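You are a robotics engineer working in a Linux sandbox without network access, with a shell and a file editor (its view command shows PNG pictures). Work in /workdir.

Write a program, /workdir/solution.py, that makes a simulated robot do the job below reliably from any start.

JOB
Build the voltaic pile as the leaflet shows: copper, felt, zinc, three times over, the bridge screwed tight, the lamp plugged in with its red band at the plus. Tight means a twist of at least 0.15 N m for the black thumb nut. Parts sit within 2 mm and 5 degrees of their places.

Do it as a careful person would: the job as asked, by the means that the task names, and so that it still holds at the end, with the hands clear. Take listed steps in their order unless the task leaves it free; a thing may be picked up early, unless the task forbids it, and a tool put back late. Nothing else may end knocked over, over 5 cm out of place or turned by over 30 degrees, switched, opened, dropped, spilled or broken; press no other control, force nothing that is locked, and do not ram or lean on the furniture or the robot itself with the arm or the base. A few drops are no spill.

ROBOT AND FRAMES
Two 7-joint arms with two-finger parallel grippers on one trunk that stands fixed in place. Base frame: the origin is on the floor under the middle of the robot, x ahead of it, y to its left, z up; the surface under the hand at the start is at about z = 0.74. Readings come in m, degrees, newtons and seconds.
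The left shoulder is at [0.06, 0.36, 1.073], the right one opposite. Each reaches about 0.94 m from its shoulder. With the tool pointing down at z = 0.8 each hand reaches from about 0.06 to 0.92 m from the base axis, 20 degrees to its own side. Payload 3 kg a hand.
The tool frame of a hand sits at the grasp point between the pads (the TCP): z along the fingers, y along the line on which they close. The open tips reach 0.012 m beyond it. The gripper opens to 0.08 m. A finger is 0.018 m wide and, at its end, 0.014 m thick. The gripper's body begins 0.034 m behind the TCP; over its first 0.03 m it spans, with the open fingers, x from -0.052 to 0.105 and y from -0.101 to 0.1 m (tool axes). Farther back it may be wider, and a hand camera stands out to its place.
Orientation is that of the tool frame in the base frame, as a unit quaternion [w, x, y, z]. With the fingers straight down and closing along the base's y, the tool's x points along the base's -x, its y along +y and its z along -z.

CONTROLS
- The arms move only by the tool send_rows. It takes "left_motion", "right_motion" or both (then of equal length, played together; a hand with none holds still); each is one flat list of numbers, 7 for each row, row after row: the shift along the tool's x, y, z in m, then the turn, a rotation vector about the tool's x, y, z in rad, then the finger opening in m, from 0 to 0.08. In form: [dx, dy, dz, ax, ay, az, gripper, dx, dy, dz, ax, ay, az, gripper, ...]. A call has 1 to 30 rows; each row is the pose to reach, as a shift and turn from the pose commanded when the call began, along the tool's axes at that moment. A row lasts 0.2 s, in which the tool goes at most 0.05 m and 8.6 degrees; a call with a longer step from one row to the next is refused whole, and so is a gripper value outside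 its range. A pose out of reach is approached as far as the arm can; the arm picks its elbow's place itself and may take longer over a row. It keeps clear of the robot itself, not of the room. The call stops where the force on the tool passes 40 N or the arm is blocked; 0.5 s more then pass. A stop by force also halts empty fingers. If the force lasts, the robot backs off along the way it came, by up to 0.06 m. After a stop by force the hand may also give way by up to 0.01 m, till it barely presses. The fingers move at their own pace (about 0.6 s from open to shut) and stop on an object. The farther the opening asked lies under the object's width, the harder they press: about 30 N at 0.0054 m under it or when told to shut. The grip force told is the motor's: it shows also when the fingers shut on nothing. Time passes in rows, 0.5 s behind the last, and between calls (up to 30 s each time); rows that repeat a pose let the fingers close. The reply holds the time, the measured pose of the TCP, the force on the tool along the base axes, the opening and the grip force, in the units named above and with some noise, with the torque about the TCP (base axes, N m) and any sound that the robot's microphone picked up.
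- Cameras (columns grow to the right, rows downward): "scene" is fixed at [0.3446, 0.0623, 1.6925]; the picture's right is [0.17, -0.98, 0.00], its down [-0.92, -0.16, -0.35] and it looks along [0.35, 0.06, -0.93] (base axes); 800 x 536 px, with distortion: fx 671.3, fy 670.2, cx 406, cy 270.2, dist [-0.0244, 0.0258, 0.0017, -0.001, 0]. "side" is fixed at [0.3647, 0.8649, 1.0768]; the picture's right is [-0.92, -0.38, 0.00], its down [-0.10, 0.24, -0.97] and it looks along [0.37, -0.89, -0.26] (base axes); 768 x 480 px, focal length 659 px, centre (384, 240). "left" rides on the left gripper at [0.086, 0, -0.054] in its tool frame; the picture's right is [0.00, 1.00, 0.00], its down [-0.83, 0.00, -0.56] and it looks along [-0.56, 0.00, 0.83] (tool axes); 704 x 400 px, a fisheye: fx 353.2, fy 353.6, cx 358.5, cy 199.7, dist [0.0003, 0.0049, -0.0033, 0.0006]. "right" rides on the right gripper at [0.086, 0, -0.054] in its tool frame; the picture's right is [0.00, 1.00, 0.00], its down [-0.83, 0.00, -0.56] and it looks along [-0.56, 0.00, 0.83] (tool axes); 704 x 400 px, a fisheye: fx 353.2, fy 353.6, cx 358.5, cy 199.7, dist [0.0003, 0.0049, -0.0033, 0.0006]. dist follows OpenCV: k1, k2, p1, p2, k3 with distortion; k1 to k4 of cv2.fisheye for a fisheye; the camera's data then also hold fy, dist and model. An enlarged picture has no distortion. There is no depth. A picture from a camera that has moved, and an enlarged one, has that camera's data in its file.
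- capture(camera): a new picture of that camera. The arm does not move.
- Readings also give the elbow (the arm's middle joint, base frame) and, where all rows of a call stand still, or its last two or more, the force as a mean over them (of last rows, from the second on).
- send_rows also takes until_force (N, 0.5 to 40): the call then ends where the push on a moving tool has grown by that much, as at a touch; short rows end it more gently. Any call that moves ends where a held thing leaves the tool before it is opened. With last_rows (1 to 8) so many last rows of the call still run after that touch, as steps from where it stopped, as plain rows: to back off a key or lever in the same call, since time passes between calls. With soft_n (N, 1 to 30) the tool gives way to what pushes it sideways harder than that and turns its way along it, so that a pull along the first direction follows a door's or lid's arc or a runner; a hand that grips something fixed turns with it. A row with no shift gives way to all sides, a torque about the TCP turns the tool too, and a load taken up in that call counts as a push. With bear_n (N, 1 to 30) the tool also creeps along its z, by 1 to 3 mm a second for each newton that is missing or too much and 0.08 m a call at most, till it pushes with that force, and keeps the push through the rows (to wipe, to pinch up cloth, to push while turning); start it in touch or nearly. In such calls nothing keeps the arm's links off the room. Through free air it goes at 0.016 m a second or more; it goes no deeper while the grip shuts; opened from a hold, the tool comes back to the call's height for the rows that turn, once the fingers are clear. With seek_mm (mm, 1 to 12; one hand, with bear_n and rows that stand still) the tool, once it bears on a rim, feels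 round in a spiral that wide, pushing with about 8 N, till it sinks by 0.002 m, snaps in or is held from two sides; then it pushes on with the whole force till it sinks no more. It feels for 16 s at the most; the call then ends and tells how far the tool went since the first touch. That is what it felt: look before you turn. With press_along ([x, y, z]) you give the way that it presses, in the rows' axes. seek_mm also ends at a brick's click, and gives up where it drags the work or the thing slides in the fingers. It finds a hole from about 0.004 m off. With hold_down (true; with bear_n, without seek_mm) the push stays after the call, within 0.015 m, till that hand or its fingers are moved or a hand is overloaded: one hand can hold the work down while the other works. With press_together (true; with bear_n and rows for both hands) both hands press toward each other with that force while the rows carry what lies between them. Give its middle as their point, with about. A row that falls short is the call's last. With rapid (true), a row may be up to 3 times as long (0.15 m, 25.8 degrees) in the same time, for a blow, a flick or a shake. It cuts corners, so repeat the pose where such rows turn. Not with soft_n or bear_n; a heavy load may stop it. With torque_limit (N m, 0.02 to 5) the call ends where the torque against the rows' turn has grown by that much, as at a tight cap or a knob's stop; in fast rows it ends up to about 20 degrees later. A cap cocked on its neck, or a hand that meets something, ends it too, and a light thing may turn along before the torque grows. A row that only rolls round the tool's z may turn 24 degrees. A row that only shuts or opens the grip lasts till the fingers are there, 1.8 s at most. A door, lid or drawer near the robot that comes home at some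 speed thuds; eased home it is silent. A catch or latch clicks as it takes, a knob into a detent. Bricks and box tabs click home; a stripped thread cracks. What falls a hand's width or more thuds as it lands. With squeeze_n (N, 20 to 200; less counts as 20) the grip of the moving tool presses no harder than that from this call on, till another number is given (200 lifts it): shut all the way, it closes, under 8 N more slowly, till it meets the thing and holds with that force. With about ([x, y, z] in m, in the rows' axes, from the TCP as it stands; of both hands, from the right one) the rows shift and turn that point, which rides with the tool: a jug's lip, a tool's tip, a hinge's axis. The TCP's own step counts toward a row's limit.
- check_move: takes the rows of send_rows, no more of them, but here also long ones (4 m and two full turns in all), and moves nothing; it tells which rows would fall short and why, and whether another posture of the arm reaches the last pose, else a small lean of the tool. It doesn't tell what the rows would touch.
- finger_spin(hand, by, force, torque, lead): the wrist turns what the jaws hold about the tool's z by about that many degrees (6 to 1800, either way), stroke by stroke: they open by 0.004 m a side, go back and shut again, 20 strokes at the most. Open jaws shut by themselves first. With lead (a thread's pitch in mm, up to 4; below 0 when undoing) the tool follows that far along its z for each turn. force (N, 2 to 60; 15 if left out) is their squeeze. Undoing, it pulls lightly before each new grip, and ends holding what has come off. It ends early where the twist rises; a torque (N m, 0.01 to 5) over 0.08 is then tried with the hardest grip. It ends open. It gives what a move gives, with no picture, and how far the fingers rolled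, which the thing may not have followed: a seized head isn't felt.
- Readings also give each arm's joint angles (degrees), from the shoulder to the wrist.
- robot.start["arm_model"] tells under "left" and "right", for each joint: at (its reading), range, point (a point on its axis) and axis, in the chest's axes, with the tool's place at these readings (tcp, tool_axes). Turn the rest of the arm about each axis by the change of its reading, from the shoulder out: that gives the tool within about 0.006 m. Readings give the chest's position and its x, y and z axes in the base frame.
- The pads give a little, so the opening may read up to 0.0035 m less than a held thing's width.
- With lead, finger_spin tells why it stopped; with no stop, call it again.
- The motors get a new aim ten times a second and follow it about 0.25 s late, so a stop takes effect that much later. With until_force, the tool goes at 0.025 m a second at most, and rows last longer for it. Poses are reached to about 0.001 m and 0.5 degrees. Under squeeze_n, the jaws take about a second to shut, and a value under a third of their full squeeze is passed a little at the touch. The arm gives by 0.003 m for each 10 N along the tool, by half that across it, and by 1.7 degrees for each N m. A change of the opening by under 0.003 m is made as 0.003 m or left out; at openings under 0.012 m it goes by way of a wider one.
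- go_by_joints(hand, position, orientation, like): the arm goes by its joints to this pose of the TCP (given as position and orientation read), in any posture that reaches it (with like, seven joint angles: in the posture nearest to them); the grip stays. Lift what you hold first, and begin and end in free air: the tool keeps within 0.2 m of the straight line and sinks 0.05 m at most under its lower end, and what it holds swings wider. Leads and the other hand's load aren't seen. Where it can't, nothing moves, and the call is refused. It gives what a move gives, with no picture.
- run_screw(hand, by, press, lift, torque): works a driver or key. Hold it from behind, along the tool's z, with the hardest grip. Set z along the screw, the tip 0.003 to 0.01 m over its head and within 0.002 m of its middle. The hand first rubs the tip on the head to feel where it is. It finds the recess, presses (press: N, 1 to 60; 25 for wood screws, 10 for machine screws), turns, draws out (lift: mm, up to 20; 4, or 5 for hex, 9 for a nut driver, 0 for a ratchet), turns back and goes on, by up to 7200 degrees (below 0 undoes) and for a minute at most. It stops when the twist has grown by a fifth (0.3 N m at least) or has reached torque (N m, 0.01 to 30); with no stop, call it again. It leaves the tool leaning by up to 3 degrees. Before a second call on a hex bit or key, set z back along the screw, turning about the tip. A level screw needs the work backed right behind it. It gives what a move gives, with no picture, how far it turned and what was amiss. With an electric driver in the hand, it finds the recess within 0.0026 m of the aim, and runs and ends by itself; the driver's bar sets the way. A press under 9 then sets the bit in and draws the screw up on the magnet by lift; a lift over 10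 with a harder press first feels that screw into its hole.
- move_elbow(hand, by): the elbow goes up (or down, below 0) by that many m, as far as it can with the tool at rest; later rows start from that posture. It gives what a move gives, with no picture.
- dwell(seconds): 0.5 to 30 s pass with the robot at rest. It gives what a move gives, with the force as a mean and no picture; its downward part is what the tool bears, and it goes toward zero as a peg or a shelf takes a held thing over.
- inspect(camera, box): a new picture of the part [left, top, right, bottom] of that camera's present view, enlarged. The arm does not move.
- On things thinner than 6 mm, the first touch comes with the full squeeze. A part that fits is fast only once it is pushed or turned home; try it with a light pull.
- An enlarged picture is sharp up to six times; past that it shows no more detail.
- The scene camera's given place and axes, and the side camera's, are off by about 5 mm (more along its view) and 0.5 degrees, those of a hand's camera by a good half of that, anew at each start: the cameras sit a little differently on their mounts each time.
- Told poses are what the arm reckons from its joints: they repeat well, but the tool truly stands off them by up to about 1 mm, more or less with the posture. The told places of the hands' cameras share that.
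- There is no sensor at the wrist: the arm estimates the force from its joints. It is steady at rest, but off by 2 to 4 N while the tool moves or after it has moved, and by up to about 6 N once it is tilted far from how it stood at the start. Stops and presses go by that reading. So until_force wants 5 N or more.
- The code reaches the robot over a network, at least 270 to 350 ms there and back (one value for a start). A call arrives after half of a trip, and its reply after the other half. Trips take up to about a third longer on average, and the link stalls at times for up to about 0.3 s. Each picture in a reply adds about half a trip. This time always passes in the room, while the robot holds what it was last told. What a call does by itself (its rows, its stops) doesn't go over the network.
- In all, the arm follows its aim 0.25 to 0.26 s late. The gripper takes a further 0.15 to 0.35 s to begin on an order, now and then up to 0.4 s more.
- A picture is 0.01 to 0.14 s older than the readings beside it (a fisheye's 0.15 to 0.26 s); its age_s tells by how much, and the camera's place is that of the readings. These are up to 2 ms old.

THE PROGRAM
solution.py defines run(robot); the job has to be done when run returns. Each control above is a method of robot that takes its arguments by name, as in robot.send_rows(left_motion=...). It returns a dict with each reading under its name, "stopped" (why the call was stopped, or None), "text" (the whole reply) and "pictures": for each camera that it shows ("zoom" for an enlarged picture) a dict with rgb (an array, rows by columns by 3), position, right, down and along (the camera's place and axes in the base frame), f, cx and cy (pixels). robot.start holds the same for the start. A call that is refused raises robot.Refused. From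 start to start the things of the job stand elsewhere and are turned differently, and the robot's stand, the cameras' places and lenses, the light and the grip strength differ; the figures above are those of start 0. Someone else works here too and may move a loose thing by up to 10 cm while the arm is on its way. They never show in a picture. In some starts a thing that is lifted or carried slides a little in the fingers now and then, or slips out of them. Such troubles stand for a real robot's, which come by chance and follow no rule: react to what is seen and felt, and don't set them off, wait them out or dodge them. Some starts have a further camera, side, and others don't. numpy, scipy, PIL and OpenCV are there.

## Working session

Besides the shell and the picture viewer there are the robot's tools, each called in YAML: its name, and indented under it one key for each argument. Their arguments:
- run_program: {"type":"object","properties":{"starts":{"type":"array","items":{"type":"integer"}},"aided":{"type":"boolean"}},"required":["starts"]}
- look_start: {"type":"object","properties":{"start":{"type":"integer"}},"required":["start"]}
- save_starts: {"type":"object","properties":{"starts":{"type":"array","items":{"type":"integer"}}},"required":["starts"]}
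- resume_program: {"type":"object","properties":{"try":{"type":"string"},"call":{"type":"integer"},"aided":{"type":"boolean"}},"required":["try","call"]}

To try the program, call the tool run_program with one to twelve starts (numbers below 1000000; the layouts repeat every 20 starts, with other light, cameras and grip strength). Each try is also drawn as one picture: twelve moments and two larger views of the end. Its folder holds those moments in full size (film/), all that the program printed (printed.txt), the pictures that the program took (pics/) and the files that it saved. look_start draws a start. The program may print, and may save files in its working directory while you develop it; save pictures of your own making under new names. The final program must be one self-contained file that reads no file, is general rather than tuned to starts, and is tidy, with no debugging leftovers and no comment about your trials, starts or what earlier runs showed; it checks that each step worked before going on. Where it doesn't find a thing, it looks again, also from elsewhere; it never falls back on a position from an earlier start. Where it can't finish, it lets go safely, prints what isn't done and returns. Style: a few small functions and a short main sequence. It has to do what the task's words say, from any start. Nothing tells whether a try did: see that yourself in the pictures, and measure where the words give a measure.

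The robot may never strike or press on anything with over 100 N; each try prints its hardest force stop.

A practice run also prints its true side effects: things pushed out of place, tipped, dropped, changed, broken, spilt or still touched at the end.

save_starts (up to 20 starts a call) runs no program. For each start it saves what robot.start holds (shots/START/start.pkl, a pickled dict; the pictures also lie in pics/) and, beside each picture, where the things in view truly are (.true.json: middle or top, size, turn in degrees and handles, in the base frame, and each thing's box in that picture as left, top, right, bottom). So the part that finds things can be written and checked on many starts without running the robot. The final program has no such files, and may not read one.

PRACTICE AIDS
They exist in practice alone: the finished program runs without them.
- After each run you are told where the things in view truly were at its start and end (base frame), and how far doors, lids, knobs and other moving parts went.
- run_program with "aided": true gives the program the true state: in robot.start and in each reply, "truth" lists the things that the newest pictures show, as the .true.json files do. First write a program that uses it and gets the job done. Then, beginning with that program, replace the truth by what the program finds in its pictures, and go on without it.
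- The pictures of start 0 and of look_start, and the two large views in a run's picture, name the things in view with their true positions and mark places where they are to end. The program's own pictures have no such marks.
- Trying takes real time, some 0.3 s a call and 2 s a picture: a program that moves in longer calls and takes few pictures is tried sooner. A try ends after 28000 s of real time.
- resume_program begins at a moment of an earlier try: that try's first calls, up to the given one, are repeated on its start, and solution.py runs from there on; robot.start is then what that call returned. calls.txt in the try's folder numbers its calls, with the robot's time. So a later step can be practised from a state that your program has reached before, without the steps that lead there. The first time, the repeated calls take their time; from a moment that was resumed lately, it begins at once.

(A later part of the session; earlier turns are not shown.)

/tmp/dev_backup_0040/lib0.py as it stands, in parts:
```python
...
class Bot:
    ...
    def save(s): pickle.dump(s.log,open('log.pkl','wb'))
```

```bash
cd /workdir; sed -n 1080,1363p solution.py
```

```text
        stop, copy = np.unravel_index(costs.argmin(), costs.shape)
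        return (self.names[stop], self.stops[stop] @ self.turns[copy]) if np.isfinite(costs.min()) else (None, None)


# ---------------------------------------------------------------- taking and putting down

def pick_up(bench, step):
    """Takes a part for this step, with the hand and the grip that serve best."""
    bench.search()
    routes = {part: Route(bench, step, part) for part in bench.loose if part.kind == step.kind}
    if not routes:
        bench.lost.clear()
        raise Mishap(f"no {step.kind} is to be seen")
    part = min(routes, key=lambda part: routes[part].best_pick(part)[0] - 100 * part.has_strayed())
    route, bench.last_seen = routes[part], part.pose[:2, 3]
    bench.loose.remove(part)
    for yaw in (0, 40, -40, 0):
        cost, arm, grip = route.best_pick(part)
        if np.isfinite(cost):
            bench.aim = arm.side, part.pose @ grip
            bench.use(arm).travel(shift(z=60) @ part.pose @ grip, jaws_for(step.kind, grip))
        else:
            bench.use(bench.arm_for(part.pose[:3, 3])).watch(part.pose[:3, 3], 150, yaw, 0)
        expected, part = part.pose, bench.look_closely(step.kind, part.pose)
        if part.quality < 0.27:
            raise Mishap(f"the {step.kind} is no longer where it was")
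        part.pose = MODELS[step.kind].turned_like(part.pose, expected)
        if np.isfinite(cost) and (gap(expected, part.pose) < (4, 6)).all():
            return close_on(arm, part, grip)
    raise Mishap(f"no hand can take the {step.kind} where it lies")


def close_on(arm, part, grip):
    model, hand, width = MODELS[part.kind], part.pose @ grip, arm.jaws - 8
    arm.move(shift(z=25) @ hand, 20, until_force=15)
    if not arm.move(hand, 5, until_force=8) and gap(arm.pose, hand)[0] > 2:
        arm.rise(30)
        raise Mishap(f"the hand met something on its way to the {part.kind}")
    arm.grip(0)
    if not (-11 if part.kind == "felt" else -4.5) < arm.opening - width < 2:
        arm.grip(width + 8)
        raise Mishap(f"the fingers didn't close well on the {part.kind}")
    arm.load, arm.held, arm.width = part.kind, inv(arm.pose) @ part.pose, arm.opening
    if model.symmetry == 1:
        arm.held = arm.held @ turn("z", heading(inv(arm.held)))
    arm.held[1, 3] -= model.centre(arm.held)[1]
    arm.rise(20, 5)


def check_load(arm):
    """Measures how the part sits between the fingers. Tells whether it was seen."""
    model = MODELS[arm.load].squashed(arm.opening + 0.3) if arm.load == "felt" else MODELS[arm.load]
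    expected, axes = arm.pose @ arm.held, arm.pose[:3, :3]
    view = arm.look_at(model, expected)
    T, share = best_fit(view, model, expected, np.array([3, 0.7, 3, 0.5, 8, 0.5]), axes)
    unturned = fit(view, model, pose(T[:3, 3], expected[:3, :3]), (1, 0.7, 1, 0.05, 0.05, 0.05), axes=axes)
    if gap(expected, T)[1] < 4 and unturned[1] > share - 0.05:
        T, share = unturned
    shiny = arm.load == "bridge"     # seen at a slant, it mirrors the room
    seen = (shiny and share > 0.7) or min(share, paint_match(view, model, T)[1]) > 0.35
    arm.held = inv(arm.pose) @ T if seen else arm.held
    return seen


def hover(bench, arm, step):
    """Brings the part over its next stop and measures both. Gives the stop's name and the part's pose there."""
    above = shift(z=49)
    for slack in (1, 1, 1.5, 2):
        name, place = Route(bench, step).best_stop(arm)
        if name is None:
            break
        bench.aim = arm.side, place @ inv(arm.held)
        arm.travel(above @ place @ inv(arm.held))
        if not check_load(arm):
            break
        if name == "seat":
            place = bench.check_stand(arm) @ place
        elif name == "holder":
            place = bench.check_holder(arm) @ place
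        if (gap(arm.pose, above @ place @ inv(arm.held)) / slack < (3 if arm.load == "nut" else 6, 4)).all():
            return name, place
    bench.failed.append(bench.aim)
    return None, None


def approach(arm, hand, height):
    """Goes down in two stages, so that the arm settles just short of that height over the hand's pose."""
    for more in (15, 3):
        if not arm.move(shift(z=height + more) @ hand, 8, until_force=12):
            arm.rise(20)
            raise Mishap(f"the {arm.load} met something too soon")


def thread(arm, hand, at_least):
    """Lowers the part to the hand's pose. If it sticks more than at_least mm short, feels for the way in."""
    arm.move(hand, 3, until_force=10)
    for _ in range(2):
        if arm.height_over(hand) > at_least:
            arm.press(6, 3, seek_mm=2)
    if arm.height_over(hand) > at_least:
        arm.rise(25, 5)
        raise Mishap(f"the {arm.load} caught on the way in")


def lay_down(bench, arm, place=None):
    """Puts the part on the table, at the given pose or else on any free spot."""
    hand = place @ inv(arm.held) if place is not None else bench.free_spot(arm)
    arm.travel(shift(z=12 - (arm.underside(hand) - TABLE) / MM) @ hand)
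    arm.rise(-13, 1, until_force=6)
    T = levelled(arm.pose @ arm.held, 30)
    bench.loose.append(Part(arm.load, shift(z=-MODELS[arm.load].level(T)) @ T))
    arm.let_go()


def stand_in_holder(bench, arm, place):
    hand = place @ inv(arm.held)
    approach(arm, hand, PIN - 3)
    thread(arm, hand, 4)
    arm.let_go()
    bench.loose.append(Part("plug", shift(z=-3) @ place))


# ---------------------------------------------------------------- building

def slip_on(bench, arm, step, hand):
    """Threads a disc or the bridge on, and takes it as far down as the hand can go."""
    approach(arm, hand, ON_POST)
    if step.kind == "felt":     # the grip pinches its hole, so it slides down by itself
        thread(arm, hand, 4)
    else:
        depths = np.arange(0, POST_TOP - ON_POST - step.pose[2, 3] / MM, 0.5)
        hands = np.array([shift(z=-depth) @ hand for depth in depths])
        depth = depths[bench.relief().room(hands, hand_shape(arm.opening + 6))[0] > 2.5].max(initial=0)
        thread(arm, shift(z=-depth) @ hand, depth + 1)
    arm.let_go()


def screw_on(bench, arm, step, hand):
    approach(arm, hand, THREAD)
    arm.move(shift(z=3) @ hand, 1.5, until_force=6)
    bench.tight = tighten(arm, hand)


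def tighten(arm, hand):
    """Runs the nut down, lightly at first, till the full twist has twice failed to turn it. Tells whether it has."""
    height, firm = arm.height_over(hand), 0
    for _ in range(12):
        rolled, hard = arm.spin(15 if height > 1.5 else 40)
        height = max(0, height - rolled / 360 * PITCH)
        firm += hard and rolled < 25 and height < 1.5
        if firm == 2:
            return True
        arm.move(shift(z=height) @ hand, 5, until_force=10)
    return False


def plug_in(bench, arm, step, hand):
    approach(arm, hand, PIN)
    thread(arm, hand, PIN - 2)
    for force, sideways in ((28, 4), (30, 2)):
        arm.press(force, 12, soft_n=sideways)
        if "snap" in arm.reply.get("heard", ""):
            break
    arm.let_go()


def drive_home(bench, step):
    """Finishes a part that has stuck short of its seat: turns a nut on, pushes anything else with the fingertips."""
    x, z = POST_X if step.kind == "bridge" else step.pose[0, 3] / MM, step.pose[2, 3] / MM
    height = {"nut": z + 17, "plug": 24}.get(step.kind, max(z + 2 * MODELS[step.kind].half[2] + 12, POST_TOP - 32))
    arm, hand = bench.over_stand(x, height, bench.arms)
    bench.use(arm).travel(shift(z=POST_TOP + 45 - height) @ hand)
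    hand = bench.check_stand(arm) @ hand
    arm.travel(shift(z=POST_TOP + 16 - height) @ hand, 38 if step.kind == "nut" else 14)
    reached = arm.move(hand, 1.5, until_force=30 if step.kind == "plug" else 12)
    bench.tight = step.kind == "nut" and reached and tighten(arm, hand)


def is_seated(bench, step):
    """Looks, from up to three sides, whether the part sits on the stand as it should."""
    model, arm = MODELS[step.kind], bench.arm
    arm.rise(max(0, 65 + 20 * (step.kind == "plug") - arm.height_over(bench.stand @ step.pose)))
    for yaw in (None, -30, 40):
        if yaw:
            arm.watch((bench.stand @ step.pose)[:3, 3], 170, yaw * arm.sign, 0)
            bench.check_stand(arm)
        seat = bench.stand @ step.pose
        view = arm.look_at(model, seat)
        T, share = fit(view, model, seat, (0.7, 0.7, 3, 1, 1, 2), (4, 2.5, 1.5, 1, 0.6))
        if min(share, paint_match(view, model, T)[1]) > 0.42 and apart(T, seat) < 4 and abs(difference(seat, T)[2]) < 3:
            return bench.tight or step.kind != "nut"
    return False


def has_arrived(bench, step):
    """Tells whether a part that has just left the hand is in its place. If it lies nowhere else, it is driven home."""
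    bench.last_seen, missing = bench.arm.pose[:2, 3], bench.missing()[step.kind]
    if missing == bench.lost[step.kind] or apart(bench.arm.pose, bench.stand @ step.pose) > 80:
        return False
    if attempt(is_seated, bench, step):
        return True
    bench.search()
    if bench.missing()[step.kind] < missing:
        return False
    for _ in range(2):
        attempt(drive_home, bench, step)
        if attempt(is_seated, bench, step):
            return True
    raise Mishap(f"the {step.kind} is neither in its place nor anywhere else to be seen")


def advance(bench, step):
    """Takes the part one stop further: to its seat on the stand, or to where it can be gripped better."""
    arm = bench.arm
    name, place = hover(bench, arm, step)
    if name == "seat":
        {"nut": screw_on, "plug": plug_in}.get(step.kind, slip_on)(bench, arm, step, place @ inv(arm.held))
    else:
        (stand_in_holder if name == "holder" else lay_down)(bench, arm, place)


def attempt(action, bench, step):
    """Gives the action's result; a mishap is told, and the pose that led to it is avoided from then on."""
    try:
        return action(bench, step)
    except Mishap as mishap:
        print(f"Step {len(bench.placed) + 1}: {mishap}.")
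        bench.failed += [bench.aim] if bench.aim else []


def install(bench, step):
    """Does one step of the leaflet; after a mishap it is taken up again from how things then lie."""
    bench.failed, bench.tight = [], False
    for _ in range(14):
        if not bench.arm.load:
            attempt(pick_up, bench, step)
        if bench.arm.load:
            attempt(advance, bench, step)
            if has_arrived(bench, step):
                return
    raise Mishap(f"the {step.kind} wouldn't go on")


def draw_nearer(bench):
    """Slides the stand a little toward the robot by its stud, if its sockets are out of easy reach."""
    sockets = (bench.stand @ shift(SOCKET_X, 0, 20))[:3, 3]
    if min(arm.strain(hand_pose(sockets, arm.bearing(sockets))) for arm in bench.arms) < 3.2:
        return
    arm, hand = bench.over_stand(STUD_X, 33, [bench.arm_for(bench.holder[:3, 3])])
    bench.use(arm).travel(shift(z=77) @ hand, 32)
    hand = bench.check_stand(arm) @ hand
    arm.travel(shift(z=50) @ hand, 32)
    if arm.move(hand, 8, until_force=8):
        arm.grip(0)
        way = shift(*unit((arm.shoulder - sockets) * [1, 1, 0]) * 38)
        arm.move(way @ arm.pose, 4, until_force=25)
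        bench.stand = way @ bench.stand
        arm.grip(32)
    arm.rise(75)
    bench.check_stand(arm)


def clear_hands(bench):
    for arm in sorted(bench.arms, key=lambda arm: -arm.pose[0, 3]):
        with suppress(Mishap):
            if arm.load:
                lay_down(bench, arm)
        with suppress(Mishap):
            arm.park()


def run(robot):
    bench = Bench(robot)
    try:
        bench.get_ready()
        with suppress(Mishap):
            draw_nearer(bench)
        while bench.todo:
            install(bench, bench.todo[0])
            bench.placed.append(bench.todo.pop(0))
    except Exception as mishap:     # whatever it is, the hands still have to let go and get clear
        print(f"Giving up: {mishap}.")
    clear_hands(bench)
    print("Not done: " + ", ".join(step.kind for step in bench.todo) + "." if bench.todo else "The pile is built.")
```

```bash
cd /workdir; ls runs/056_start181 | head; ls runs/056_start181/pics | wc -l; ls runs/056_start181/pics | sed -n 1,400p | tr '\n' ' ' | cut -c1-3500; echo; sed -n 245,345p runs/056_start181/calls.txt | cut -c1-150
```

```text
calls.txt
film
film.png
pics
printed.txt
solution.py
1408
000_left.json 000_left.png 000_right.json 000_right.png 000_scene.json 000_scene.png 000_side.json 000_side.png 004_left.json 004_left.png 006_left.json 006_left.png 007_zoom.json 007_zoom.png 010_zoom.json 010_zoom.png 012_zoom.json 012_zoom.png 015_zoom.json 015_zoom.png 018_zoom.json 018_zoom.png 022_zoom.json 022_zoom.png 027_right.json 027_right.png 030_right.json 030_right.png 031_zoom.json 031_zoom.png 033_zoom.json 033_zoom.png 036_zoom.json 036_zoom.png 038_zoom.json 038_zoom.png 041_zoom.json 041_zoom.png 044_zoom.json 044_zoom.png 048_zoom.json 048_zoom.png 049_zoom.json 049_zoom.png 052_zoom.json 052_zoom.png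 053_zoom.json 053_zoom.png 056_zoom.json 056_zoom.png 057_zoom.json 057_zoom.png 058_zoom.json 058_zoom.png 059_zoom.json 059_zoom.png 062_zoom.json 062_zoom.png 063_zoom.json 063_zoom.png 064_zoom.json 064_zoom.png 068_zoom.json 068_zoom.png 069_zoom.json 069_zoom.png 072_zoom.json 072_zoom.png 073_zoom.json 073_zoom.png 078_zoom.json 078_zoom.png 079_zoom.json 079_zoom.png 080_zoom.json 080_zoom.png 081_zoom.json 081_zoom.png 082_zoom.json 082_zoom.png 084_zoom.json 084_zoom.png 085_zoom.json 085_zoom.png 088_zoom.json 088_zoom.png 089_zoom.json 089_zoom.png 090_zoom.json 090_zoom.png 091_zoom.json 091_zoom.png 092_zoom.json 092_zoom.png 096_zoom.json 096_zoom.png 097_zoom.json 097_zoom.png 098_zoom.json 098_zoom.png 1000_zoom.json 1000_zoom.png 1003_zoom.json 1003_zoom.png 1004_zoom.json 1004_zoom.png 1006_zoom.json 1006_zoom.png 1007_zoom.json 1007_zoom.png 100_zoom.json 100_zoom.png 1010_zoom.json 1010_zoom.png 1012_zoom.json 1012_zoom.png 1014_zoom.json 1014_zoom.png 1017_zoom.json 1017_zoom.png 1019_zoom.json 1019_zoom.png 101_zoom.json 101_zoom.png 1020_zoom.json 1020_zoom.png 1021_zoom.json 1021_zoom.png 1024_zoom.json 1024_zoom.png 1025_zoom.json 1025_zoom.png 1027_zoom.json 1027_zoom.png 1028_zoom.json 1028_zoom.png 1030_zoom.json 1030_zoom.png 1031_zoom.json 1031_zoom.png 1034_zoom.json 1034_zoom.png 1035_zoom.json 1035_zoom.png 1036_zoom.json 1036_zoom.png 1037_zoom.json 1037_zoom.png 1039_zoom.json 1039_zoom.png 1040_zoom.json 1040_zoom.png 1043_zoom.json 1043_zoom.png 1045_zoom.json 1045_zoom.png 1048_zoom.json 1048_zoom.png 1050_zoom.json 1050_zoom.png 1053_zoom.json 1053_zoom.png 1055_zoom.json 1055_zoom.png 1057_zoom.json 1057_zoom.png 105_zoom.json 105_zoom.png 1060_zoom.json 1060_zoom.png 1061_zoom.json 1061_zoom.png 1062_zoom.json 1062_zoom.png 1063_zoom.json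 1063_zoom.png 1066_zoom.json 1066_zoom.png 1068_zoom.json 1068_zoom.png 1069_zoom.json 1069_zoom.png 1072_zoom.json 1072_zoom.png 1075_zoom.json 1075_zoom.png 1078_zoom.json 1078_zoom.png 1079_zoom.json 1079_zoom.png 1081_zoom.json 1081_zoom.png 1084_zoom.json 1084_zoom.png 1086_zoom.json 1086_zoom.png 1087_zoom.json 1087_zoom.png 108_zoom.json 108_zoom.png 1090_zoom.json 1090_zoom.png 1093_zoom.json 1093_zoom.png 1096_zoom.json 1096_zoom.png 1098_zoom.json 1098_zoom.png 1099_zoom.json 1099_zoom.png 1102_zoom.json 1102_zoom.png 1104_zoom.json 1104_zoom.png 1106_zoom.json 1106_zoom.png 1109_zoom.json 1109_zoom.png 1110_zoom.json 1110_zoom.png 1111_zoom.json 1111_zoom.png 1113_zoom.json 1113_zoom.png 1114_zoom.json 1114_zoom.png 1115_zoom.json 1115_zoom.png 1118_zoom.json 1118_zoom.png 1119_zoom.json 1119_zoom.png 1121_zoom.json 1121_zoom.png 1123_zoom.json 1123_zoom.png 1126_zoom.json 1126_zoom.png 1127_zoom.json 1127_zoom.png 1128_zoom.json 1128_zoom.png 1129_zoom.json 1129_zoom.png 1131_zoom.json 1131_zoom.png 1132_zoom.json 1132_zoom.png 1135

245 542.0 s send_rows
246 543.9 s send_rows
247 544.2 s inspect
248 547.7 s send_rows
249 550.5 s send_rows
250 552.7 s send_rows
251 555.3 s send_rows
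252 557.6 s send_rows
253 560.7 s send_rows
254 561.0 s inspect
255 561.6 s inspect
256 564.5 s send_rows
257 566.6 s send_rows
258 569.6 s send_rows
259 571.3 s send_rows
260 573.3 s send_rows
261 573.7 s inspect
262 577.2 s send_rows
263 580.9 s send_rows
264 582.7 s send_rows
265 583.0 s inspect
266 586.7 s send_rows
267 589.5 s send_rows
268 591.2 s send_rows
269 593.0 s send_rows
270 595.3 s dwell
271 597.0 s send_rows
272 599.1 s send_rows
273 601.9 s send_rows
274 602.3 s inspect
275 602.9 s inspect
276 607.7 s send_rows
277 609.5 s send_rows
278 609.9 s inspect
279 613.4 s send_rows
280 616.2 s send_rows
281 618.3 s send_rows
282 621.0 s send_rows
283 623.3 s send_rows
284 625.6 s send_rows
285 627.9 s dwell
286 629.5 s send_rows
287 632.6 s send_rows
288 633.0 s inspect
289 636.5 s send_rows
290 636.9 s inspect
291 646.9 s send_rows
292 647.3 s inspect
293 650.6 s inspect
294 658.3 s send_rows
295 658.6 s inspect
296 659.3 s inspect
297 664.6 s send_rows
298 665.0 s inspect
299 671.0 s send_rows
300 674.1 s send_rows
301 674.4 s inspect
302 677.1 s inspect
303 679.1 s inspect
304 681.1 s inspect
305 688.6 s send_rows
306 689.0 s inspect
307 692.5 s inspect
308 701.0 s send_rows
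309 703.9 s send_rows
310 704.2 s inspect
311 707.6 s send_rows
312 708.0 s inspect
313 712.5 s send_rows
314 715.7 s send_rows
315 716.1 s inspect
316 719.0 s send_rows
317 719.4 s inspect
318 723.7 s send_rows
319 727.5 s send_rows
320 727.9 s inspect
321 732.0 s send_rows
322 732.4 s inspect
323 737.0 s inspect
324 741.9 s send_rows
325 742.3 s inspect
326 749.3 s send_rows
327 752.9 s send_rows
328 753.3 s inspect
329 757.0 s inspect
330 759.0 s inspect
331 766.7 s inspect
332 773.5 s send_rows
333 773.8 s inspect
334 777.2 s inspect
335 785.8 s inspect
336 789.2 s inspect
337 791.4 s inspect
338 798.6 s send_rows
339 801.9 s send_rows
340 802.2 s inspect
341 807.1 s send_rows
342 810.6 s send_rows
343 810.9 s inspect
344 816.5 s send_rows
345 820.4 s send_rows
```

```bash
cd /workdir/dev; ls; cat mk.sh; wc -l *.py; cat dbg.py | head -120
```

```text
ba1.pkl
ba1.py
ba2.py
ba3.py
bat.py
cal.pkl
dbg.py
drop.py
e.py
e1.py
e10.py
e11.py
e12.py
e13.py
e14.py
e15.py
e16.py
e17.py
e18.py
e19.py
e2.py
e20.py
e21.py
e3.py
e4.py
e5.py
e6.py
e7.py
e8.py
e9.py
ed1.py
ed2.py
ed3.py
ed4.py
ed5.py
ev1.py
ev10.py
ev2.py
ev3.py
ev4.py
ev5.py
ev6.py
ev7.py
ev8.py
ev9.py
final_0250.py
fixR.pkl
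lib0.py
lint.py
m1.py
marg.py
mc.py
mk.sh
mkres.py
old
p1_geometry.py
p2_models.py
p3_vision.py
p4_arm.py
p5_bench.py
p6_job.py
plan.py
prog.py
prog_old.py
px.py
refind.py
res.py
show.py
sub.py
summ.py
t.py
t1.py
t2.py
t3.py
tools.py
vis0.py
w1.py
w2.py
x1.py
x2.py
x3.py
x5.py
x6.py
x7.py
x8.py
xlib.py
#!/bin/bash
cd /workdir/dev; cat p[1-9]_*.py > prog.py
if [ -n "$1" ]; then cat prog.py "$@" > ../solution.py; fi
cd ..; python3 -B -c "import solution" && python3 -m pyflakes solution.py 2>/dev/null | head; echo built
    53 ba1.py
    37 ba2.py
    28 ba3.py
    25 bat.py
    64 dbg.py
    24 drop.py
    52 e.py
    20 e1.py
    33 e10.py
    20 e11.py
    13 e12.py
    13 e13.py
    15 e14.py
    25 e15.py
    14 e16.py
    22 e17.py
    18 e18.py
    21 e19.py
    25 e2.py
    20 e20.py
    19 e21.py
    27 e3.py
    12 e4.py
    17 e5.py
    14 e6.py
     9 e7.py
     7 e8.py
    25 e9.py
    19 ed1.py
   144 ed2.py
    12 ed3.py
   139 ed4.py
    89 ed5.py
    24 ev1.py
    29 ev10.py
    27 ev2.py
    13 ev3.py
    37 ev4.py
    50 ev5.py
    23 ev6.py
    15 ev7.py
    10 ev8.py
    26 ev9.py
  1363 final_0250.py
    46 lib0.py
    18 lint.py
    28 m1.py
    11 marg.py
    24 mc.py
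    21 mkres.py
    93 p1_geometry.py
   219 p2_models.py
   221 p3_vision.py
   246 p4_arm.py
   304 p5_bench.py
   280 p6_job.py
    28 plan.py
  1363 prog.py
  1304 prog_old.py
    18 px.py
     7 refind.py
    12 res.py
     9 show.py
     2 sub.py
    20 summ.py
    48 t.py
    10 t1.py
    12 t2.py
    13 t3.py
    54 tools.py
    69 vis0.py
    12 w1.py
     9 w2.py
    15 x1.py
    30 x2.py
    19 x3.py
    23 x5.py
    22 x6.py
    14 x7.py
    11 x8.py
    65 xlib.py
  7392 total


# ==== debug harness
import sys,functools,time as _t
np.set_printoptions(suppress=True,precision=2,linewidth=250)
_truth=[]; _log=[None]; _n=[0]; _clock=[0,0]
def log(*a):
    if _log[0] is None: _log[0]=open('log.txt','w')
    print(f'[{_clock[1]} {_clock[0]:.0f}s]',*a,file=_log[0],flush=True)
def show(T): return f"{(T[:3,3]*1e3).round(1)} y{heading(T):.1f} t{angle(T[:3,2],Z):.1f}"
def _name(m): return next((k for k,v in MODELS.items() if v.half==m.half and v.spots==m.spots),'?')
def _overlay(view,model,T,tag):
    im=np.clip(view.image,0,255).astype(np.uint8).copy()
    p,o,vis=edge_points(view,model.edges,T)
    for u in view.project(p)[vis]:
        if abs(u).max()<5000: cv2.circle(im,(int(round(u[0]*16)),int(round(u[1]*16))),16,(0,255,0),-1,cv2.LINE_AA,4)
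    cv2.imwrite(f'o{_clock[1]:03d}_{tag}.jpg',im[...,::-1])
def _wrapfit(f):
    def g(view,model,start,*a,**k):
        T,q=f(view,model,start,*a,**k); who=sys._getframe(1).f_code.co_name
        if who not in('settle','best_fit','calibrate','look_closely','identify'):
            pm=paint_match(view,model,T)[1] if model.paint is not None else 0
            log('  fit',who,_name(model),show(T),f'q{q:.2f} p{pm:.2f} d',difference(start,T).round(1)); _overlay(view,model,T,f'{who}_{_name(model)}_{q:.2f}')
        return T,q
    return g
fit,best_fit=map(_wrapfit,(fit,best_fit))
_lc=Bench.look_closely; _la=Arm.look_at; _lastview=[None]
def _la2(s,*a): _lastview[0]=_la(s,*a); return _lastview[0]
Arm.look_at=_la2
def look_closely(b,kind,T):
    model=MODELS[kind]; p=_lc(b,kind,T); view=_lastview[0]; who=sys._getframe(1).f_code.co_name
    U,q=(p.pose,p.quality) if p else (T,0)
    log('  fit',who,kind,show(U),f'q{q:.2f} p{paint_match(view,model,U)[1]:.2f} d',difference(T,model.turned_like(U,T)).round(1)); _overlay(view,model,U,f'{who}_{kind}_{q:.2f}')
    return p
Bench.look_closely=look_closely
_print=print
def print(*a,**k):
    _print(*a,**k)
    if 'file' not in k: log('PRINT',*a)
class _Spy:
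    def __init__(s,r): s.r=r; s.start=r.start; s.Refused=r.Refused
    def __getattr__(s,name):
        def call(**k):
            out=getattr(s.r,name)(**k); _clock[1]+=1; _clock[0]=out.get('clock',_clock[0])
            side=k.get('hand') or ('left' if 'left_motion' in k else 'right' if 'right_motion' in k else None)
            if 'truth' in out: _truth[:]=[out['truth']]
            if side:
                f=sys._getframe(1); names=[]
                while f and len(names)<6:
                    if f.f_code.co_name not in('_send2','send','move','<genexpr>','reach','rise','<lambda>'): names.append(f.f_code.co_name)
                    f=f.f_back
                log(side[0].upper(),'<'.join(names[:2]),np.round(np.array(out[side+'_position'])*1e3,1),'F',out[side+'_ft_force'],'o',round(out[side+'_opening']*1e3,1),out[side+'_grasp_force'],{a:b for a,b in k.items() if 'motion' not in a and a not in('hand','press_along')} or '',(out['stopped'] or '')[:110],out.get('heard',''),out.get('fingers rolled',''),'E%.0f'%(out[side+'_elbow'][1]*1e3))
            return out
        return call
_run=run
def run(robot):
    t0=_t.process_time(); _run(_Spy(robot)); log('cpu',_t.process_time()-t0)
_bp=Route.best_pick; _bs=Route.best_stop
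def _bs2(s,arm):
    n,T=_bs(s,arm); log('STOP',s.kind,n,T is not None and show(T@inv(arm.held))); return n,T
Route.best_stop=_bs2
_inst=install
def install(b,step):
    log('==== step',len(b.placed)+1,step.kind); return _inst(b,step)
```

```bash
cd /workdir/dev; cat show.py sub.py e.py drop.py res.py mkres.py refind.py tools.py; cat ev10.py
```

```text
import sys,glob,cv2
from tools import sheet
ims=[]
for a in sys.argv[3:]:
    run,pats=a.split(':')
    for pat in pats.split(','):
        for x in sorted(glob.glob(f'/workdir/runs/{run}/o{pat}*.jpg') or glob.glob(f'/workdir/runs/{run}/{pat}')):
            i=cv2.imread(x)[...,::-1].copy(); cv2.putText(i,run[4:]+' '+x.split('/')[-1][:-4],(5,22),0,.7,(255,255,0),2); ims.append(i)
sheet(ims,int(sys.argv[1]),w=int(sys.argv[2]))
def sub(f,a,b):
    s=open(f).read(); assert s.count(a)==1,(f,a,s.count(a)); open(f,'w').write(s.replace(a,b))
from sub import sub
s=open('p3_vision.py').read()
a=s.index('def settle('); b=s.index('def detect(')
s=s[:a]+'''def rated(view, model, T, share, doubt):
    """A fitted pose with its quality."""
    return T, share * paint_match(view, model, T)[1] - doubt - (not -6 < model.level(T) < HOLDER_TOP + 1)


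def settle(view, model, guess):
    """Fits a thing that is seen about as guessed. Most likely it lies flat at a known height, but it may lean."""
    ray, fits = model.centre(guess) - view.pose[:3, 3], []
    for level in model.levels:
        start = shift(*ray / ray[2] * (level - model.level(guess))) @ guess
        for spread, doubt in ((FLAT, 0), (LEANING, 0.15)):
            T, share = fit(view, model, start, spread, (3, 2, 1.4, 1, 0.6))
            fits.append(rated(view, model, T, share, doubt + 0.03 * (level != model.levels[0])))
    return max(fits, key=lambda found: found[1])


'''+s[b:]
s=s.replace('''def tones(rgb):''','''FLAT, LEANING = np.array([3, 3, 0.1, 0.05, 0.05, 5]), np.array([4, 4, 4, 9, 9, 6])     # how far a guess may be off


def tones(rgb):''')
open('p3_vision.py','w').write(s)
sub('p5_bench.py','''    found = detect(arm.look_at(model, T), model, model.centre(T), 35, [T])
    return Part(kind, *found[0]) if found else None
''','''    view = arm.look_at(model, T)
    for best in detect(view, model, model.centre(T), 35, [T]):
        leaning = rated(view, model, *best_fit(view, model, best[0], LEANING, enough=0.9), 0.15)
        return Part(kind, *max(best, leaning, key=lambda found: found[1]))
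''')
s=open('dbg.py').read()
a=s.index('def look_closely('); b=s.index('_print=print')
s=s[:a]+'''_lc=look_closely; _la=Arm.look_at; _lastview=[None]
def _la2(s,*a): _lastview[0]=_la(s,*a); return _lastview[0]
Arm.look_at=_la2
def look_closely(arm,kind,T):
    model=MODELS[kind]; p=_lc(arm,kind,T); view=_lastview[0]; who=sys._getframe(1).f_code.co_name
    U,q=(p.pose,p.quality) if p else (T,0)
    log('  fit',who,kind,show(U),f'q{q:.2f} p{paint_match(view,model,U)[1]:.2f} d',difference(T,model.turned_like(U,T)).round(1)); _overlay(view,model,U,f'{who}_{kind}_{q:.2f}')
    return p
'''+s[b:]
s=s.replace("if who not in('settle','best_fit','calibrate'):","if who not in('settle','best_fit','calibrate','look_closely'):")
s=s.replace("            if side:\n","""            if 'truth' in out: _truth[:]=[out['truth']]
            if side:
""").replace("_log=[None];","_truth=[]; _log=[None];")
open('dbg.py','w').write(s)
sub('drop.py','''        return _send(self,[self.pose]*2,self.pose)''','''        self.note(self.robot.dwell(seconds=2)); r=self.robot.capture(camera='scene'); t=r.get('truth') or []
        if isinstance(t,dict): t=t.get('things',t)
        log('TRUTH',[(x['centre'],x['tilt']) for x in t if self.load in x['name'] and 'board' not in x['name']])
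        return _send(self,[self.pose]*2,self.pose)''')

# ==== drop injection
DROP_STEPS={2,7,10,11,12,13}
_st={'step':0,'done':set(),'rng':None}
_inst2=install
def install(b,step):
    _st['step']=len(b.placed)+1
    if _st['rng'] is None: _st['rng']=np.random.default_rng(int(abs(b.stand[0,3])*1e7))
    return _inst2(b,step)
_send=Arm.send
def _send2(self,poses,start,**o):
    s=_st['step']
    if self.load and s in DROP_STEPS and s not in _st['done'] and not o and apart(poses[-1],start)>50:
        _st['done'].add(s); n=len(poses); k=int(_st['rng'].integers(0,max(1,n-3))); poses=list(poses[:k+2])
        steps=inv(start)@np.array(poses); g=np.full(len(steps),0.); g[k:]=(self.opening+5)*MM
        rows=np.column_stack([steps[:,:3,3],Rotation.from_matrix(steps[:,:3,:3]).as_rotvec(),g])
        self.note(self.robot.send_rows(**{self.side+'_motion':rows.ravel().tolist()}))
        log('DROP',self.load,show(self.pose)); self.note(self.robot.dwell(seconds=1))
        self.note(self.robot.dwell(seconds=2)); r=self.robot.capture(camera='scene'); t=r.get('truth') or []
        if isinstance(t,dict): t=t.get('things',t)
        log('TRUTH',[(x['centre'],x['tilt']) for x in t if self.load in x['name'] and 'board' not in x['name']])
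        return _send(self,[self.pose]*2,self.pose)
    return _send(self,poses,start,**o)
Arm.send=_send2

import pickle,base64,zlib
_B0=Bench.__init__
def _B1(s,robot):
    now=robot.start; st=_S[0]
    for p in st['pictures'].values(): p['rgb']=cv2.resize(p['rgb'],(704,400))
    robot.start=st; _B0(s,robot)
    for a in s.arms: a.note(now); a.jaws=max(a.opening,30)
    s.boards,s.holder,s.wall,s.pegs=_S[1:]; s.placed,s.todo=s.todo[:11],s.todo[11:]; s.last_seen=np.array([0.8, -0.11])
Bench.__init__=_B1
Bench.note_boards=lambda s:None
# builds res.py: a harness that takes the job up at a given step, from a resumed state
import sys,pickle,base64,zlib
i,placed=int(sys.argv[1]),int(sys.argv[2]); last=list(map(float,sys.argv[3:5])) or [.6,0]
from plan import *
b=bench_of(i); st=pickle.load(open(f'/workdir/shots/{i}/start.pkl','rb'))
st={k:v for k,v in st.items() if k not in('truth','arm_model','text')}
st['pictures']={s:{**st['pictures'][s],'rgb':st['pictures'][s]['rgb'][::8,::8].copy()} for s in('left','right')}
blob=base64.b64encode(zlib.compress(pickle.dumps((st,b.boards,b.holder,b.wall,b.pegs)))).decode()
open('res.py','w').write(f'''
import pickle,base64,zlib
_S=pickle.loads(zlib.decompress(base64.b64decode("{blob}")))
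_B0=Bench.__init__
def _B1(s,robot):
    now=robot.start; st=_S[0]
    for p in st['pictures'].values(): p['rgb']=cv2.resize(p['rgb'],(704,400))
    robot.start=st; _B0(s,robot)
    for a in s.arms: a.note(now); a.jaws=max(a.opening,30)
    s.boards,s.holder,s.wall,s.pegs=_S[1:]; s.placed,s.todo=s.todo[:{placed}],s.todo[{placed}:]; s.last_seen=np.array({last})
Bench.__init__=_B1
Bench.note_boards=lambda s:None
''')
_cs=Bench.check_stand; _done=set()
def _cs2(b,arm):
    n=len(b.placed)
    if n in(4,9,11,12) and n not in _done and arm.load:
        _done.add(n); old=b.stand.copy(); b.stand=b.find_stand(arm); b.stand[2,3]=old[2,3]; log('PRINT refound',difference(old,b.stand).round(1)); return b.stand@inv(old)
    return _cs(b,arm)
Bench.check_stand=_cs2
import cv2,numpy as np,pickle,glob,sys
def sheet(ims,cols,out='v/a.png',w=None):
    if w: ims=[cv2.resize(i,(w,int(i.shape[0]*w/i.shape[1])),interpolation=cv2.INTER_AREA if w<i.shape[1] else cv2.INTER_CUBIC) for i in ims]
    H=max(i.shape[0] for i in ims);W=max(i.shape[1] for i in ims)
    ims=[cv2.copyMakeBorder(np.ascontiguousarray(i),0,H-i.shape[0],0,W-i.shape[1],cv2.BORDER_CONSTANT) for i in ims]
    while len(ims)%cols: ims.append(ims[0]*0)
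    cv2.imwrite('/workdir/'+out,np.vstack([np.hstack(ims[i:i+cols]) for i in range(0,len(ims),cols)])[...,::-1])
def load(run):
    return pickle.load(open(glob.glob(f'/workdir/runs/{run}*/**/log.pkl',recursive=True)[0],'rb'))
from lib0 import project,rz,ry,Rot
def ortho(pic,O,R,xr,yr,res):
    xs=np.arange(xr[0],xr[1]+1e-9,res);ys=np.arange(yr[1],yr[0]-1e-9,-res)
    X,Y=np.meshgrid(xs,ys);P=np.array(O)+np.stack([X,Y,0*X],-1).reshape(-1,3)@R.T
    u=project(pic,P).reshape(*X.shape,2).astype('f4')
    return cv2.remap(pic['rgb'],u[...,0],u[...,1],cv2.INTER_CUBIC)
def grid(im,xr,yr,res,step=.01):
    im=im.copy()
    for x in np.arange(np.ceil(xr[0]/step-1e-6)*step,xr[1],step):
        c=int(round((x-xr[0])/res)); im[::4,c]=(0,255,255); cv2.putText(im,'%d'%round(x*1e3),(c+1,10),0,.35,(0,255,0))
    for y in np.arange(np.ceil(yr[0]/step-1e-6)*step,yr[1],step):
        r=min(int(round((yr[1]-y)/res)),len(im)-1); im[r,::4]=(0,255,255); cv2.putText(im,'%d'%round(y*1e3),(0,r-1),0,.35,(0,255,0))
    return im
import json
def truth(i):
    T={}
    for f in glob.glob(f'/workdir/shots/{i%20}/pics/*.true.json')+glob.glob(f'/workdir/shots/{i%20+20}/pics/*.true.json'):
        for t in json.load(open(f))['things']: T[(t['name'],tuple(t['centre']))]=t
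    out=[]
    for t in T.values():
        if not any(o['name']==t['name'] and np.hypot(*np.subtract(o['centre'],t['centre'])[:2])<.01 for o in out): out.append(t)
    return out
def overlay(view,items,text=''):
    import prog as P
    im=np.clip(view.image,0,255).astype(np.uint8).copy()
    for model,T in items:
        p,o,vis=P.edge_points(view,model.edges,T)
        for u in view.project(p)[vis]:
            if abs(u).max()<5000: cv2.circle(im,(int(round(u[0]*16)),int(round(u[1]*16))),10,(0,255,0),-1,cv2.LINE_AA,4)
    return im
def crop(im,u,r,text=''):
    im=cv2.resize(cv2.getRectSubPix(im,(2*r,2*r),tuple(map(float,u))),(300,300),interpolation=cv2.INTER_CUBIC); cv2.putText(im,text,(3,15),0,.5,(255,255,0),1); return im
def runsheet(run,pat='',cols=3,w=450,sl=slice(None)):
    f=[x for x in sorted(glob.glob(f'/workdir/runs/{run}*/o[0-9]*.jpg')) if pat in x.split('/')[-1]][sl]
    ims=[cv2.imread(x)[...,::-1].copy() for x in f]
    for i,x in zip(ims,f): cv2.putText(i,x.split('/')[-1][:-4],(5,22),0,.8,(255,255,0),2)
    sheet(ims,cols,w=w)
if __name__=='__main__':
    a=sys.argv[1:]+['']*5
    runsheet(a[0],a[1],int(a[2] or 3),int(a[3] or 450),eval('slice('+(a[4] or 'None')+')'))
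def pics(run):
    out=[]
    for f in sorted(glob.glob(f'/workdir/runs/{run}*/pics/*.png')):
        p=json.load(open(f[:-4]+'.json')); p['rgb']=cv2.imread(f)[...,::-1]; p['name']=f.split('/')[-1]; out.append(p)
    return out
from ev5 import *
from prog import ring,Z,MM,replace
def variant(kind,v):
    M=P.MODELS[kind]; th=2*M.half[2]; rim=(th-.5)*Z; inset=0 if kind=='felt' else 0.2
    if v==0: return M
    foot=ring(0.5*Z,21.5,n=64,side="near",round_by=0.45); foot[:,8]=-0.35
    if v==1: e=[ring(rim,21.5,n=64,side="far",round_by=0.45-inset),foot,ring(th*Z,21.5,n=16,side="near"),ring(rim,22,n=16,side="near"),ring(th*Z,4.53)]
    if v==2: e=[ring(rim,21.5,n=64,side="far",round_by=0.45-inset),foot,ring(rim,22-1.5*inset,n=32,side="near"),ring(th*Z,4.53)]
    if v==3: e=[ring(rim,21.5,n=64,round_by=0.45-inset),foot,ring(th*Z,4.53)]
    return replace(M,edges=np.vstack(e))
R=collections.defaultdict(list)
for d in sorted(glob.glob('../runs/034*')+glob.glob('../runs/035_start1[036]')):
    i=int(d.split('start')[1]); L,ps,view=load(d); seen=set()
    for n,who,k,xyz,yaw,tilt,q,p in re.findall(r'\[(\d+) \d+s\]\s+fit (scan|pick_up|is_seated|check_load) (copper|zinc|felt) \[(.*?)\] y(\S+) t(\S+) q(\S+) p(\S+)',L):
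        n=int(n); c0=np.array(xyz.split(),float)/1e3
        if float(q)<.45 or float(p)<.5 or n>330 or n in seen or (who=='check_load' and (k=='felt' or float(tilt)>2)): continue
        seen.add(n); v=view(n); M=P.MODELS[k]; T=P.pose(c0)
        if who in('scan','pick_up'):
            tr=[t for t in truth(i) if t['name']==KN[k]]; t=min(tr,key=lambda t:np.hypot(*(t['centre']-c0)[:2]))
            if np.hypot(*(t['centre']-c0)[:2])>.01: continue
            ray=M.centre(T)-v.pose[:3,3]; T=P.shift(*ray/ray[2]*(M.levels[0]-M.level(T)))@T
        out=[]
        for va in range(4):
            M=variant(k,va); U,s=P.fit(v,M,T,P.FLAT,(3,2,1.4,1,.6)); W,s2=P.fit(v,M,T,P.LEANING,(3,2,1.4,1,.6))
            out.append([s,s2,(W[2,3]-U[2,3])*1e3,P.angle(W[:3,2],Z),np.linalg.norm(U[:2,3]-T[:2,3])*1e3])
        R[k,who].append(out)
for k,v in sorted(R.items()):
    v=np.array(v); print(k,len(v))
    for va in range(4): w=v[:,va]; print('   v',va,'flat min/med %.2f %.2f'%(w[:,0].min(),np.median(w[:,0])),'lean wins',(w[:,1]-.15>w[:,0]).sum(),'dz %.1f sd %.1f'%(w[:,2].mean(),w[:,2].std()),'tilt %.1f'%w[:,3].mean(),'xy %.2f'%w[:,4].mean())
```

```bash
cd /workdir; python3 - <<'E'
from PIL import Image, ImageDraw
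import glob,os
ids=[261,265,274,275,278,288,290,292,293,295,296,298]
W=400
sheet=Image.new('RGB',(4*W,3*W))
for i,n in enumerate(ids):
    f=glob.glob(f'runs/056_start181/pics/{n:03d}_*.png')[0]
    im=Image.open(f).convert('RGB'); im.thumbnail((W,W)); im=im.resize((W,int(W*im.size[1]/im.size[0])))
    ImageDraw.Draw(im).text((4,4),str(n),fill=(255,255,0))
    sheet.paste(im,((i%4)*W,(i//4)*W))
sheet.save('v/b181.png')
E
```

```text
Traceback (most recent call last):
  File "<stdin>", line 7, in <module>
IndexError: list index out of range
```

View /workdir/v/b181.png

```text
The path /workdir/v/b181.png does not exist. Please provide a valid path.
```

```bash
cd /workdir; ls runs/056_start181/pics | grep png | sort -n | awk -F_ '$1>250 && $1<345' | tr '\n' ' '; python3 - <<'E'
from PIL import Image, ImageDraw
import glob,os
fs=sorted([f for f in glob.glob('runs/056_start181/pics/*.png') if 259<=int(os.path.basename(f).split('_')[0])<=303],key=lambda f:int(os.path.basename(f).split('_')[0]))[:16]
W=340
sheet=Image.new('RGB',(4*W,4*W))
for i,f in enumerate(fs):
    im=Image.open(f).convert('RGB'); im=im.resize((W,int(W*im.size[1]/im.size[0])))
    ImageDraw.Draw(im).text((4,4),os.path.basename(f),fill=(255,255,0))
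    sheet.paste(im,((i%4)*W,(i//4)*W))
sheet.save('v/b181.png')
E
```

```text
252_zoom.png 260_zoom.png 261_zoom.png 268_zoom.png 272_zoom.png 283_zoom.png 284_zoom.png 285_zoom.png 286_zoom.png 289_zoom.png 297_zoom.png 298_zoom.png 304_zoom.png 308_zoom.png 318_zoom.png 319_zoom.png 322_zoom.png 333_zoom.png 335_zoom.png 337_zoom.png 338_zoom.png 341_zoom.png 342_zoom.png 344_zoom.png 
```

View /workdir/v/b181.png

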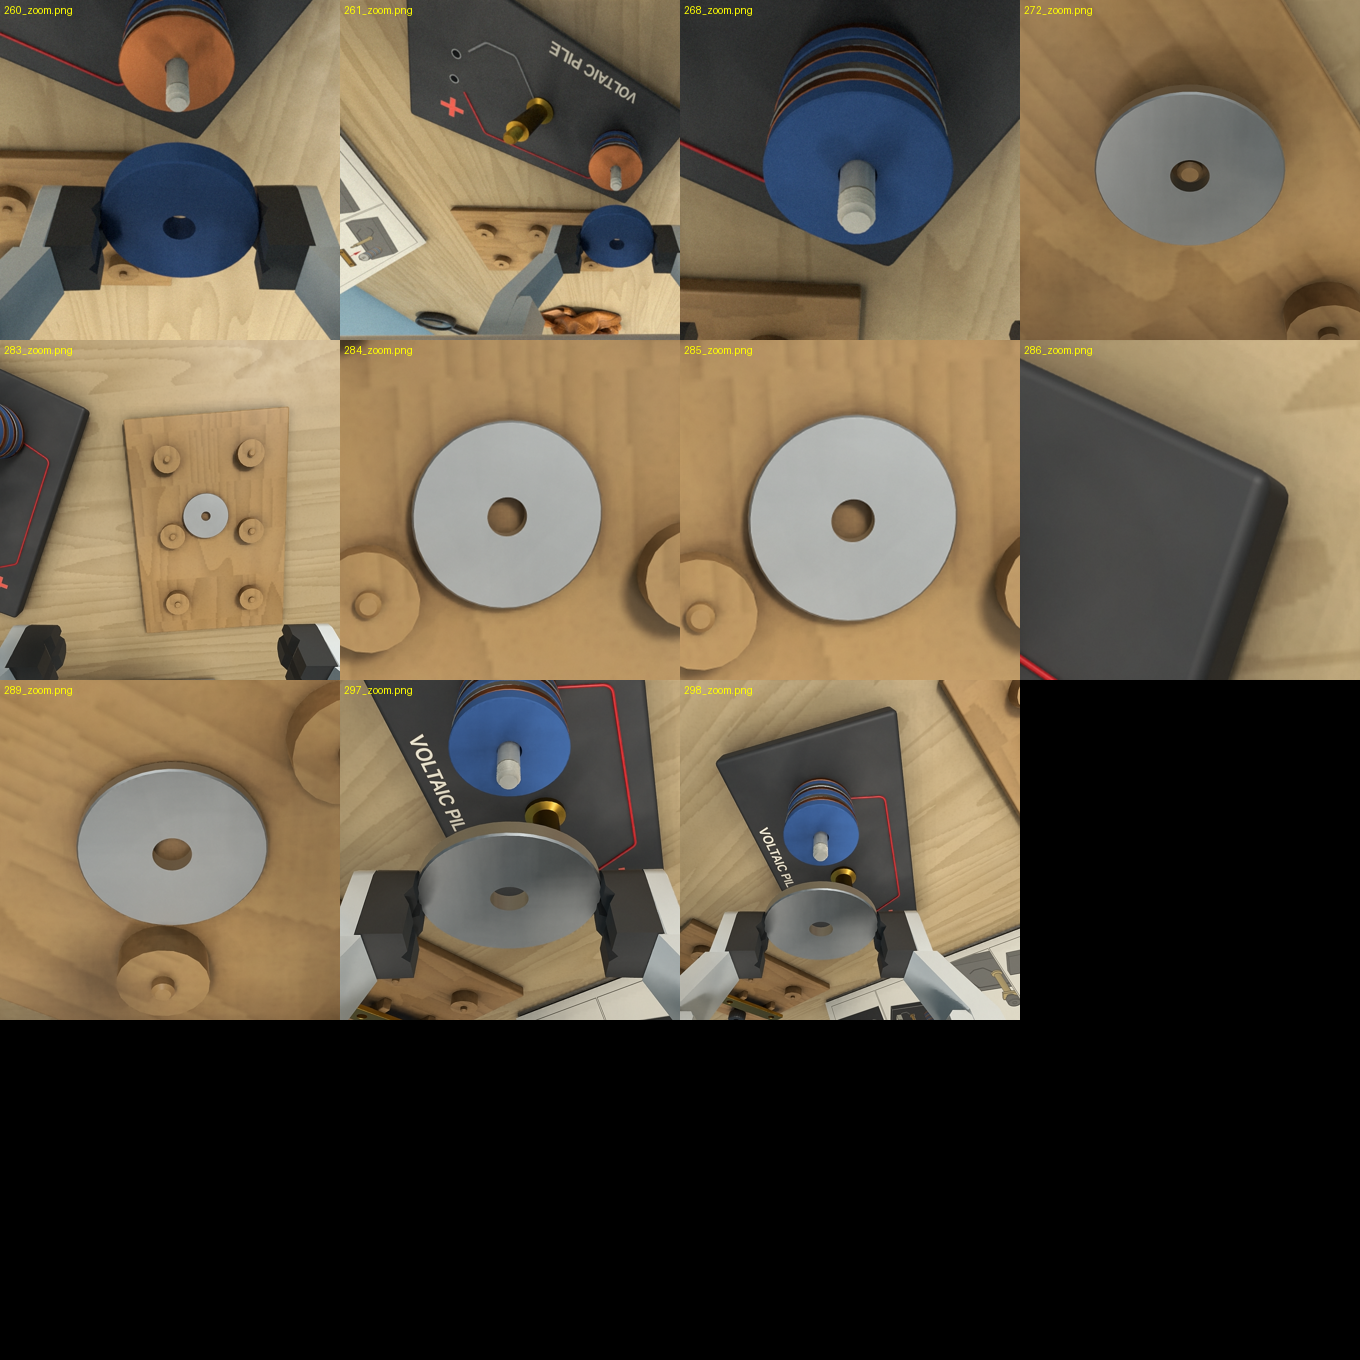

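```bash
cd /workdir; cat > dev/cs.py <<'E'
import sys,glob,os
from PIL import Image, ImageDraw
run,a,n,cols,W=sys.argv[1],int(sys.argv[2]),int(sys.argv[3]),int(sys.argv[4]),int(sys.argv[5])
num=lambda f:int(os.path.basename(f).split('_')[0])
fs=sorted([f for f in glob.glob(f'/workdir/runs/{run}/pics/*.png') if num(f)>=a],key=num)[:n]
sheet=Image.new('RGB',(cols*W,-(-len(fs)//cols)*W))
for i,f in enumerate(fs):
    im=Image.open(f).convert('RGB'); im=im.resize((W,int(W*im.size[1]/im.size[0])))
    ImageDraw.Draw(im).text((4,4),os.path.basename(f),fill=(255,255,0))
    sheet.paste(im,((i%cols)*W,(i//cols)*W))
sheet.save('/workdir/v/a.png')
E
python3 dev/cs.py 056_start181 308 24 6 260
```

```text
(no output)
```

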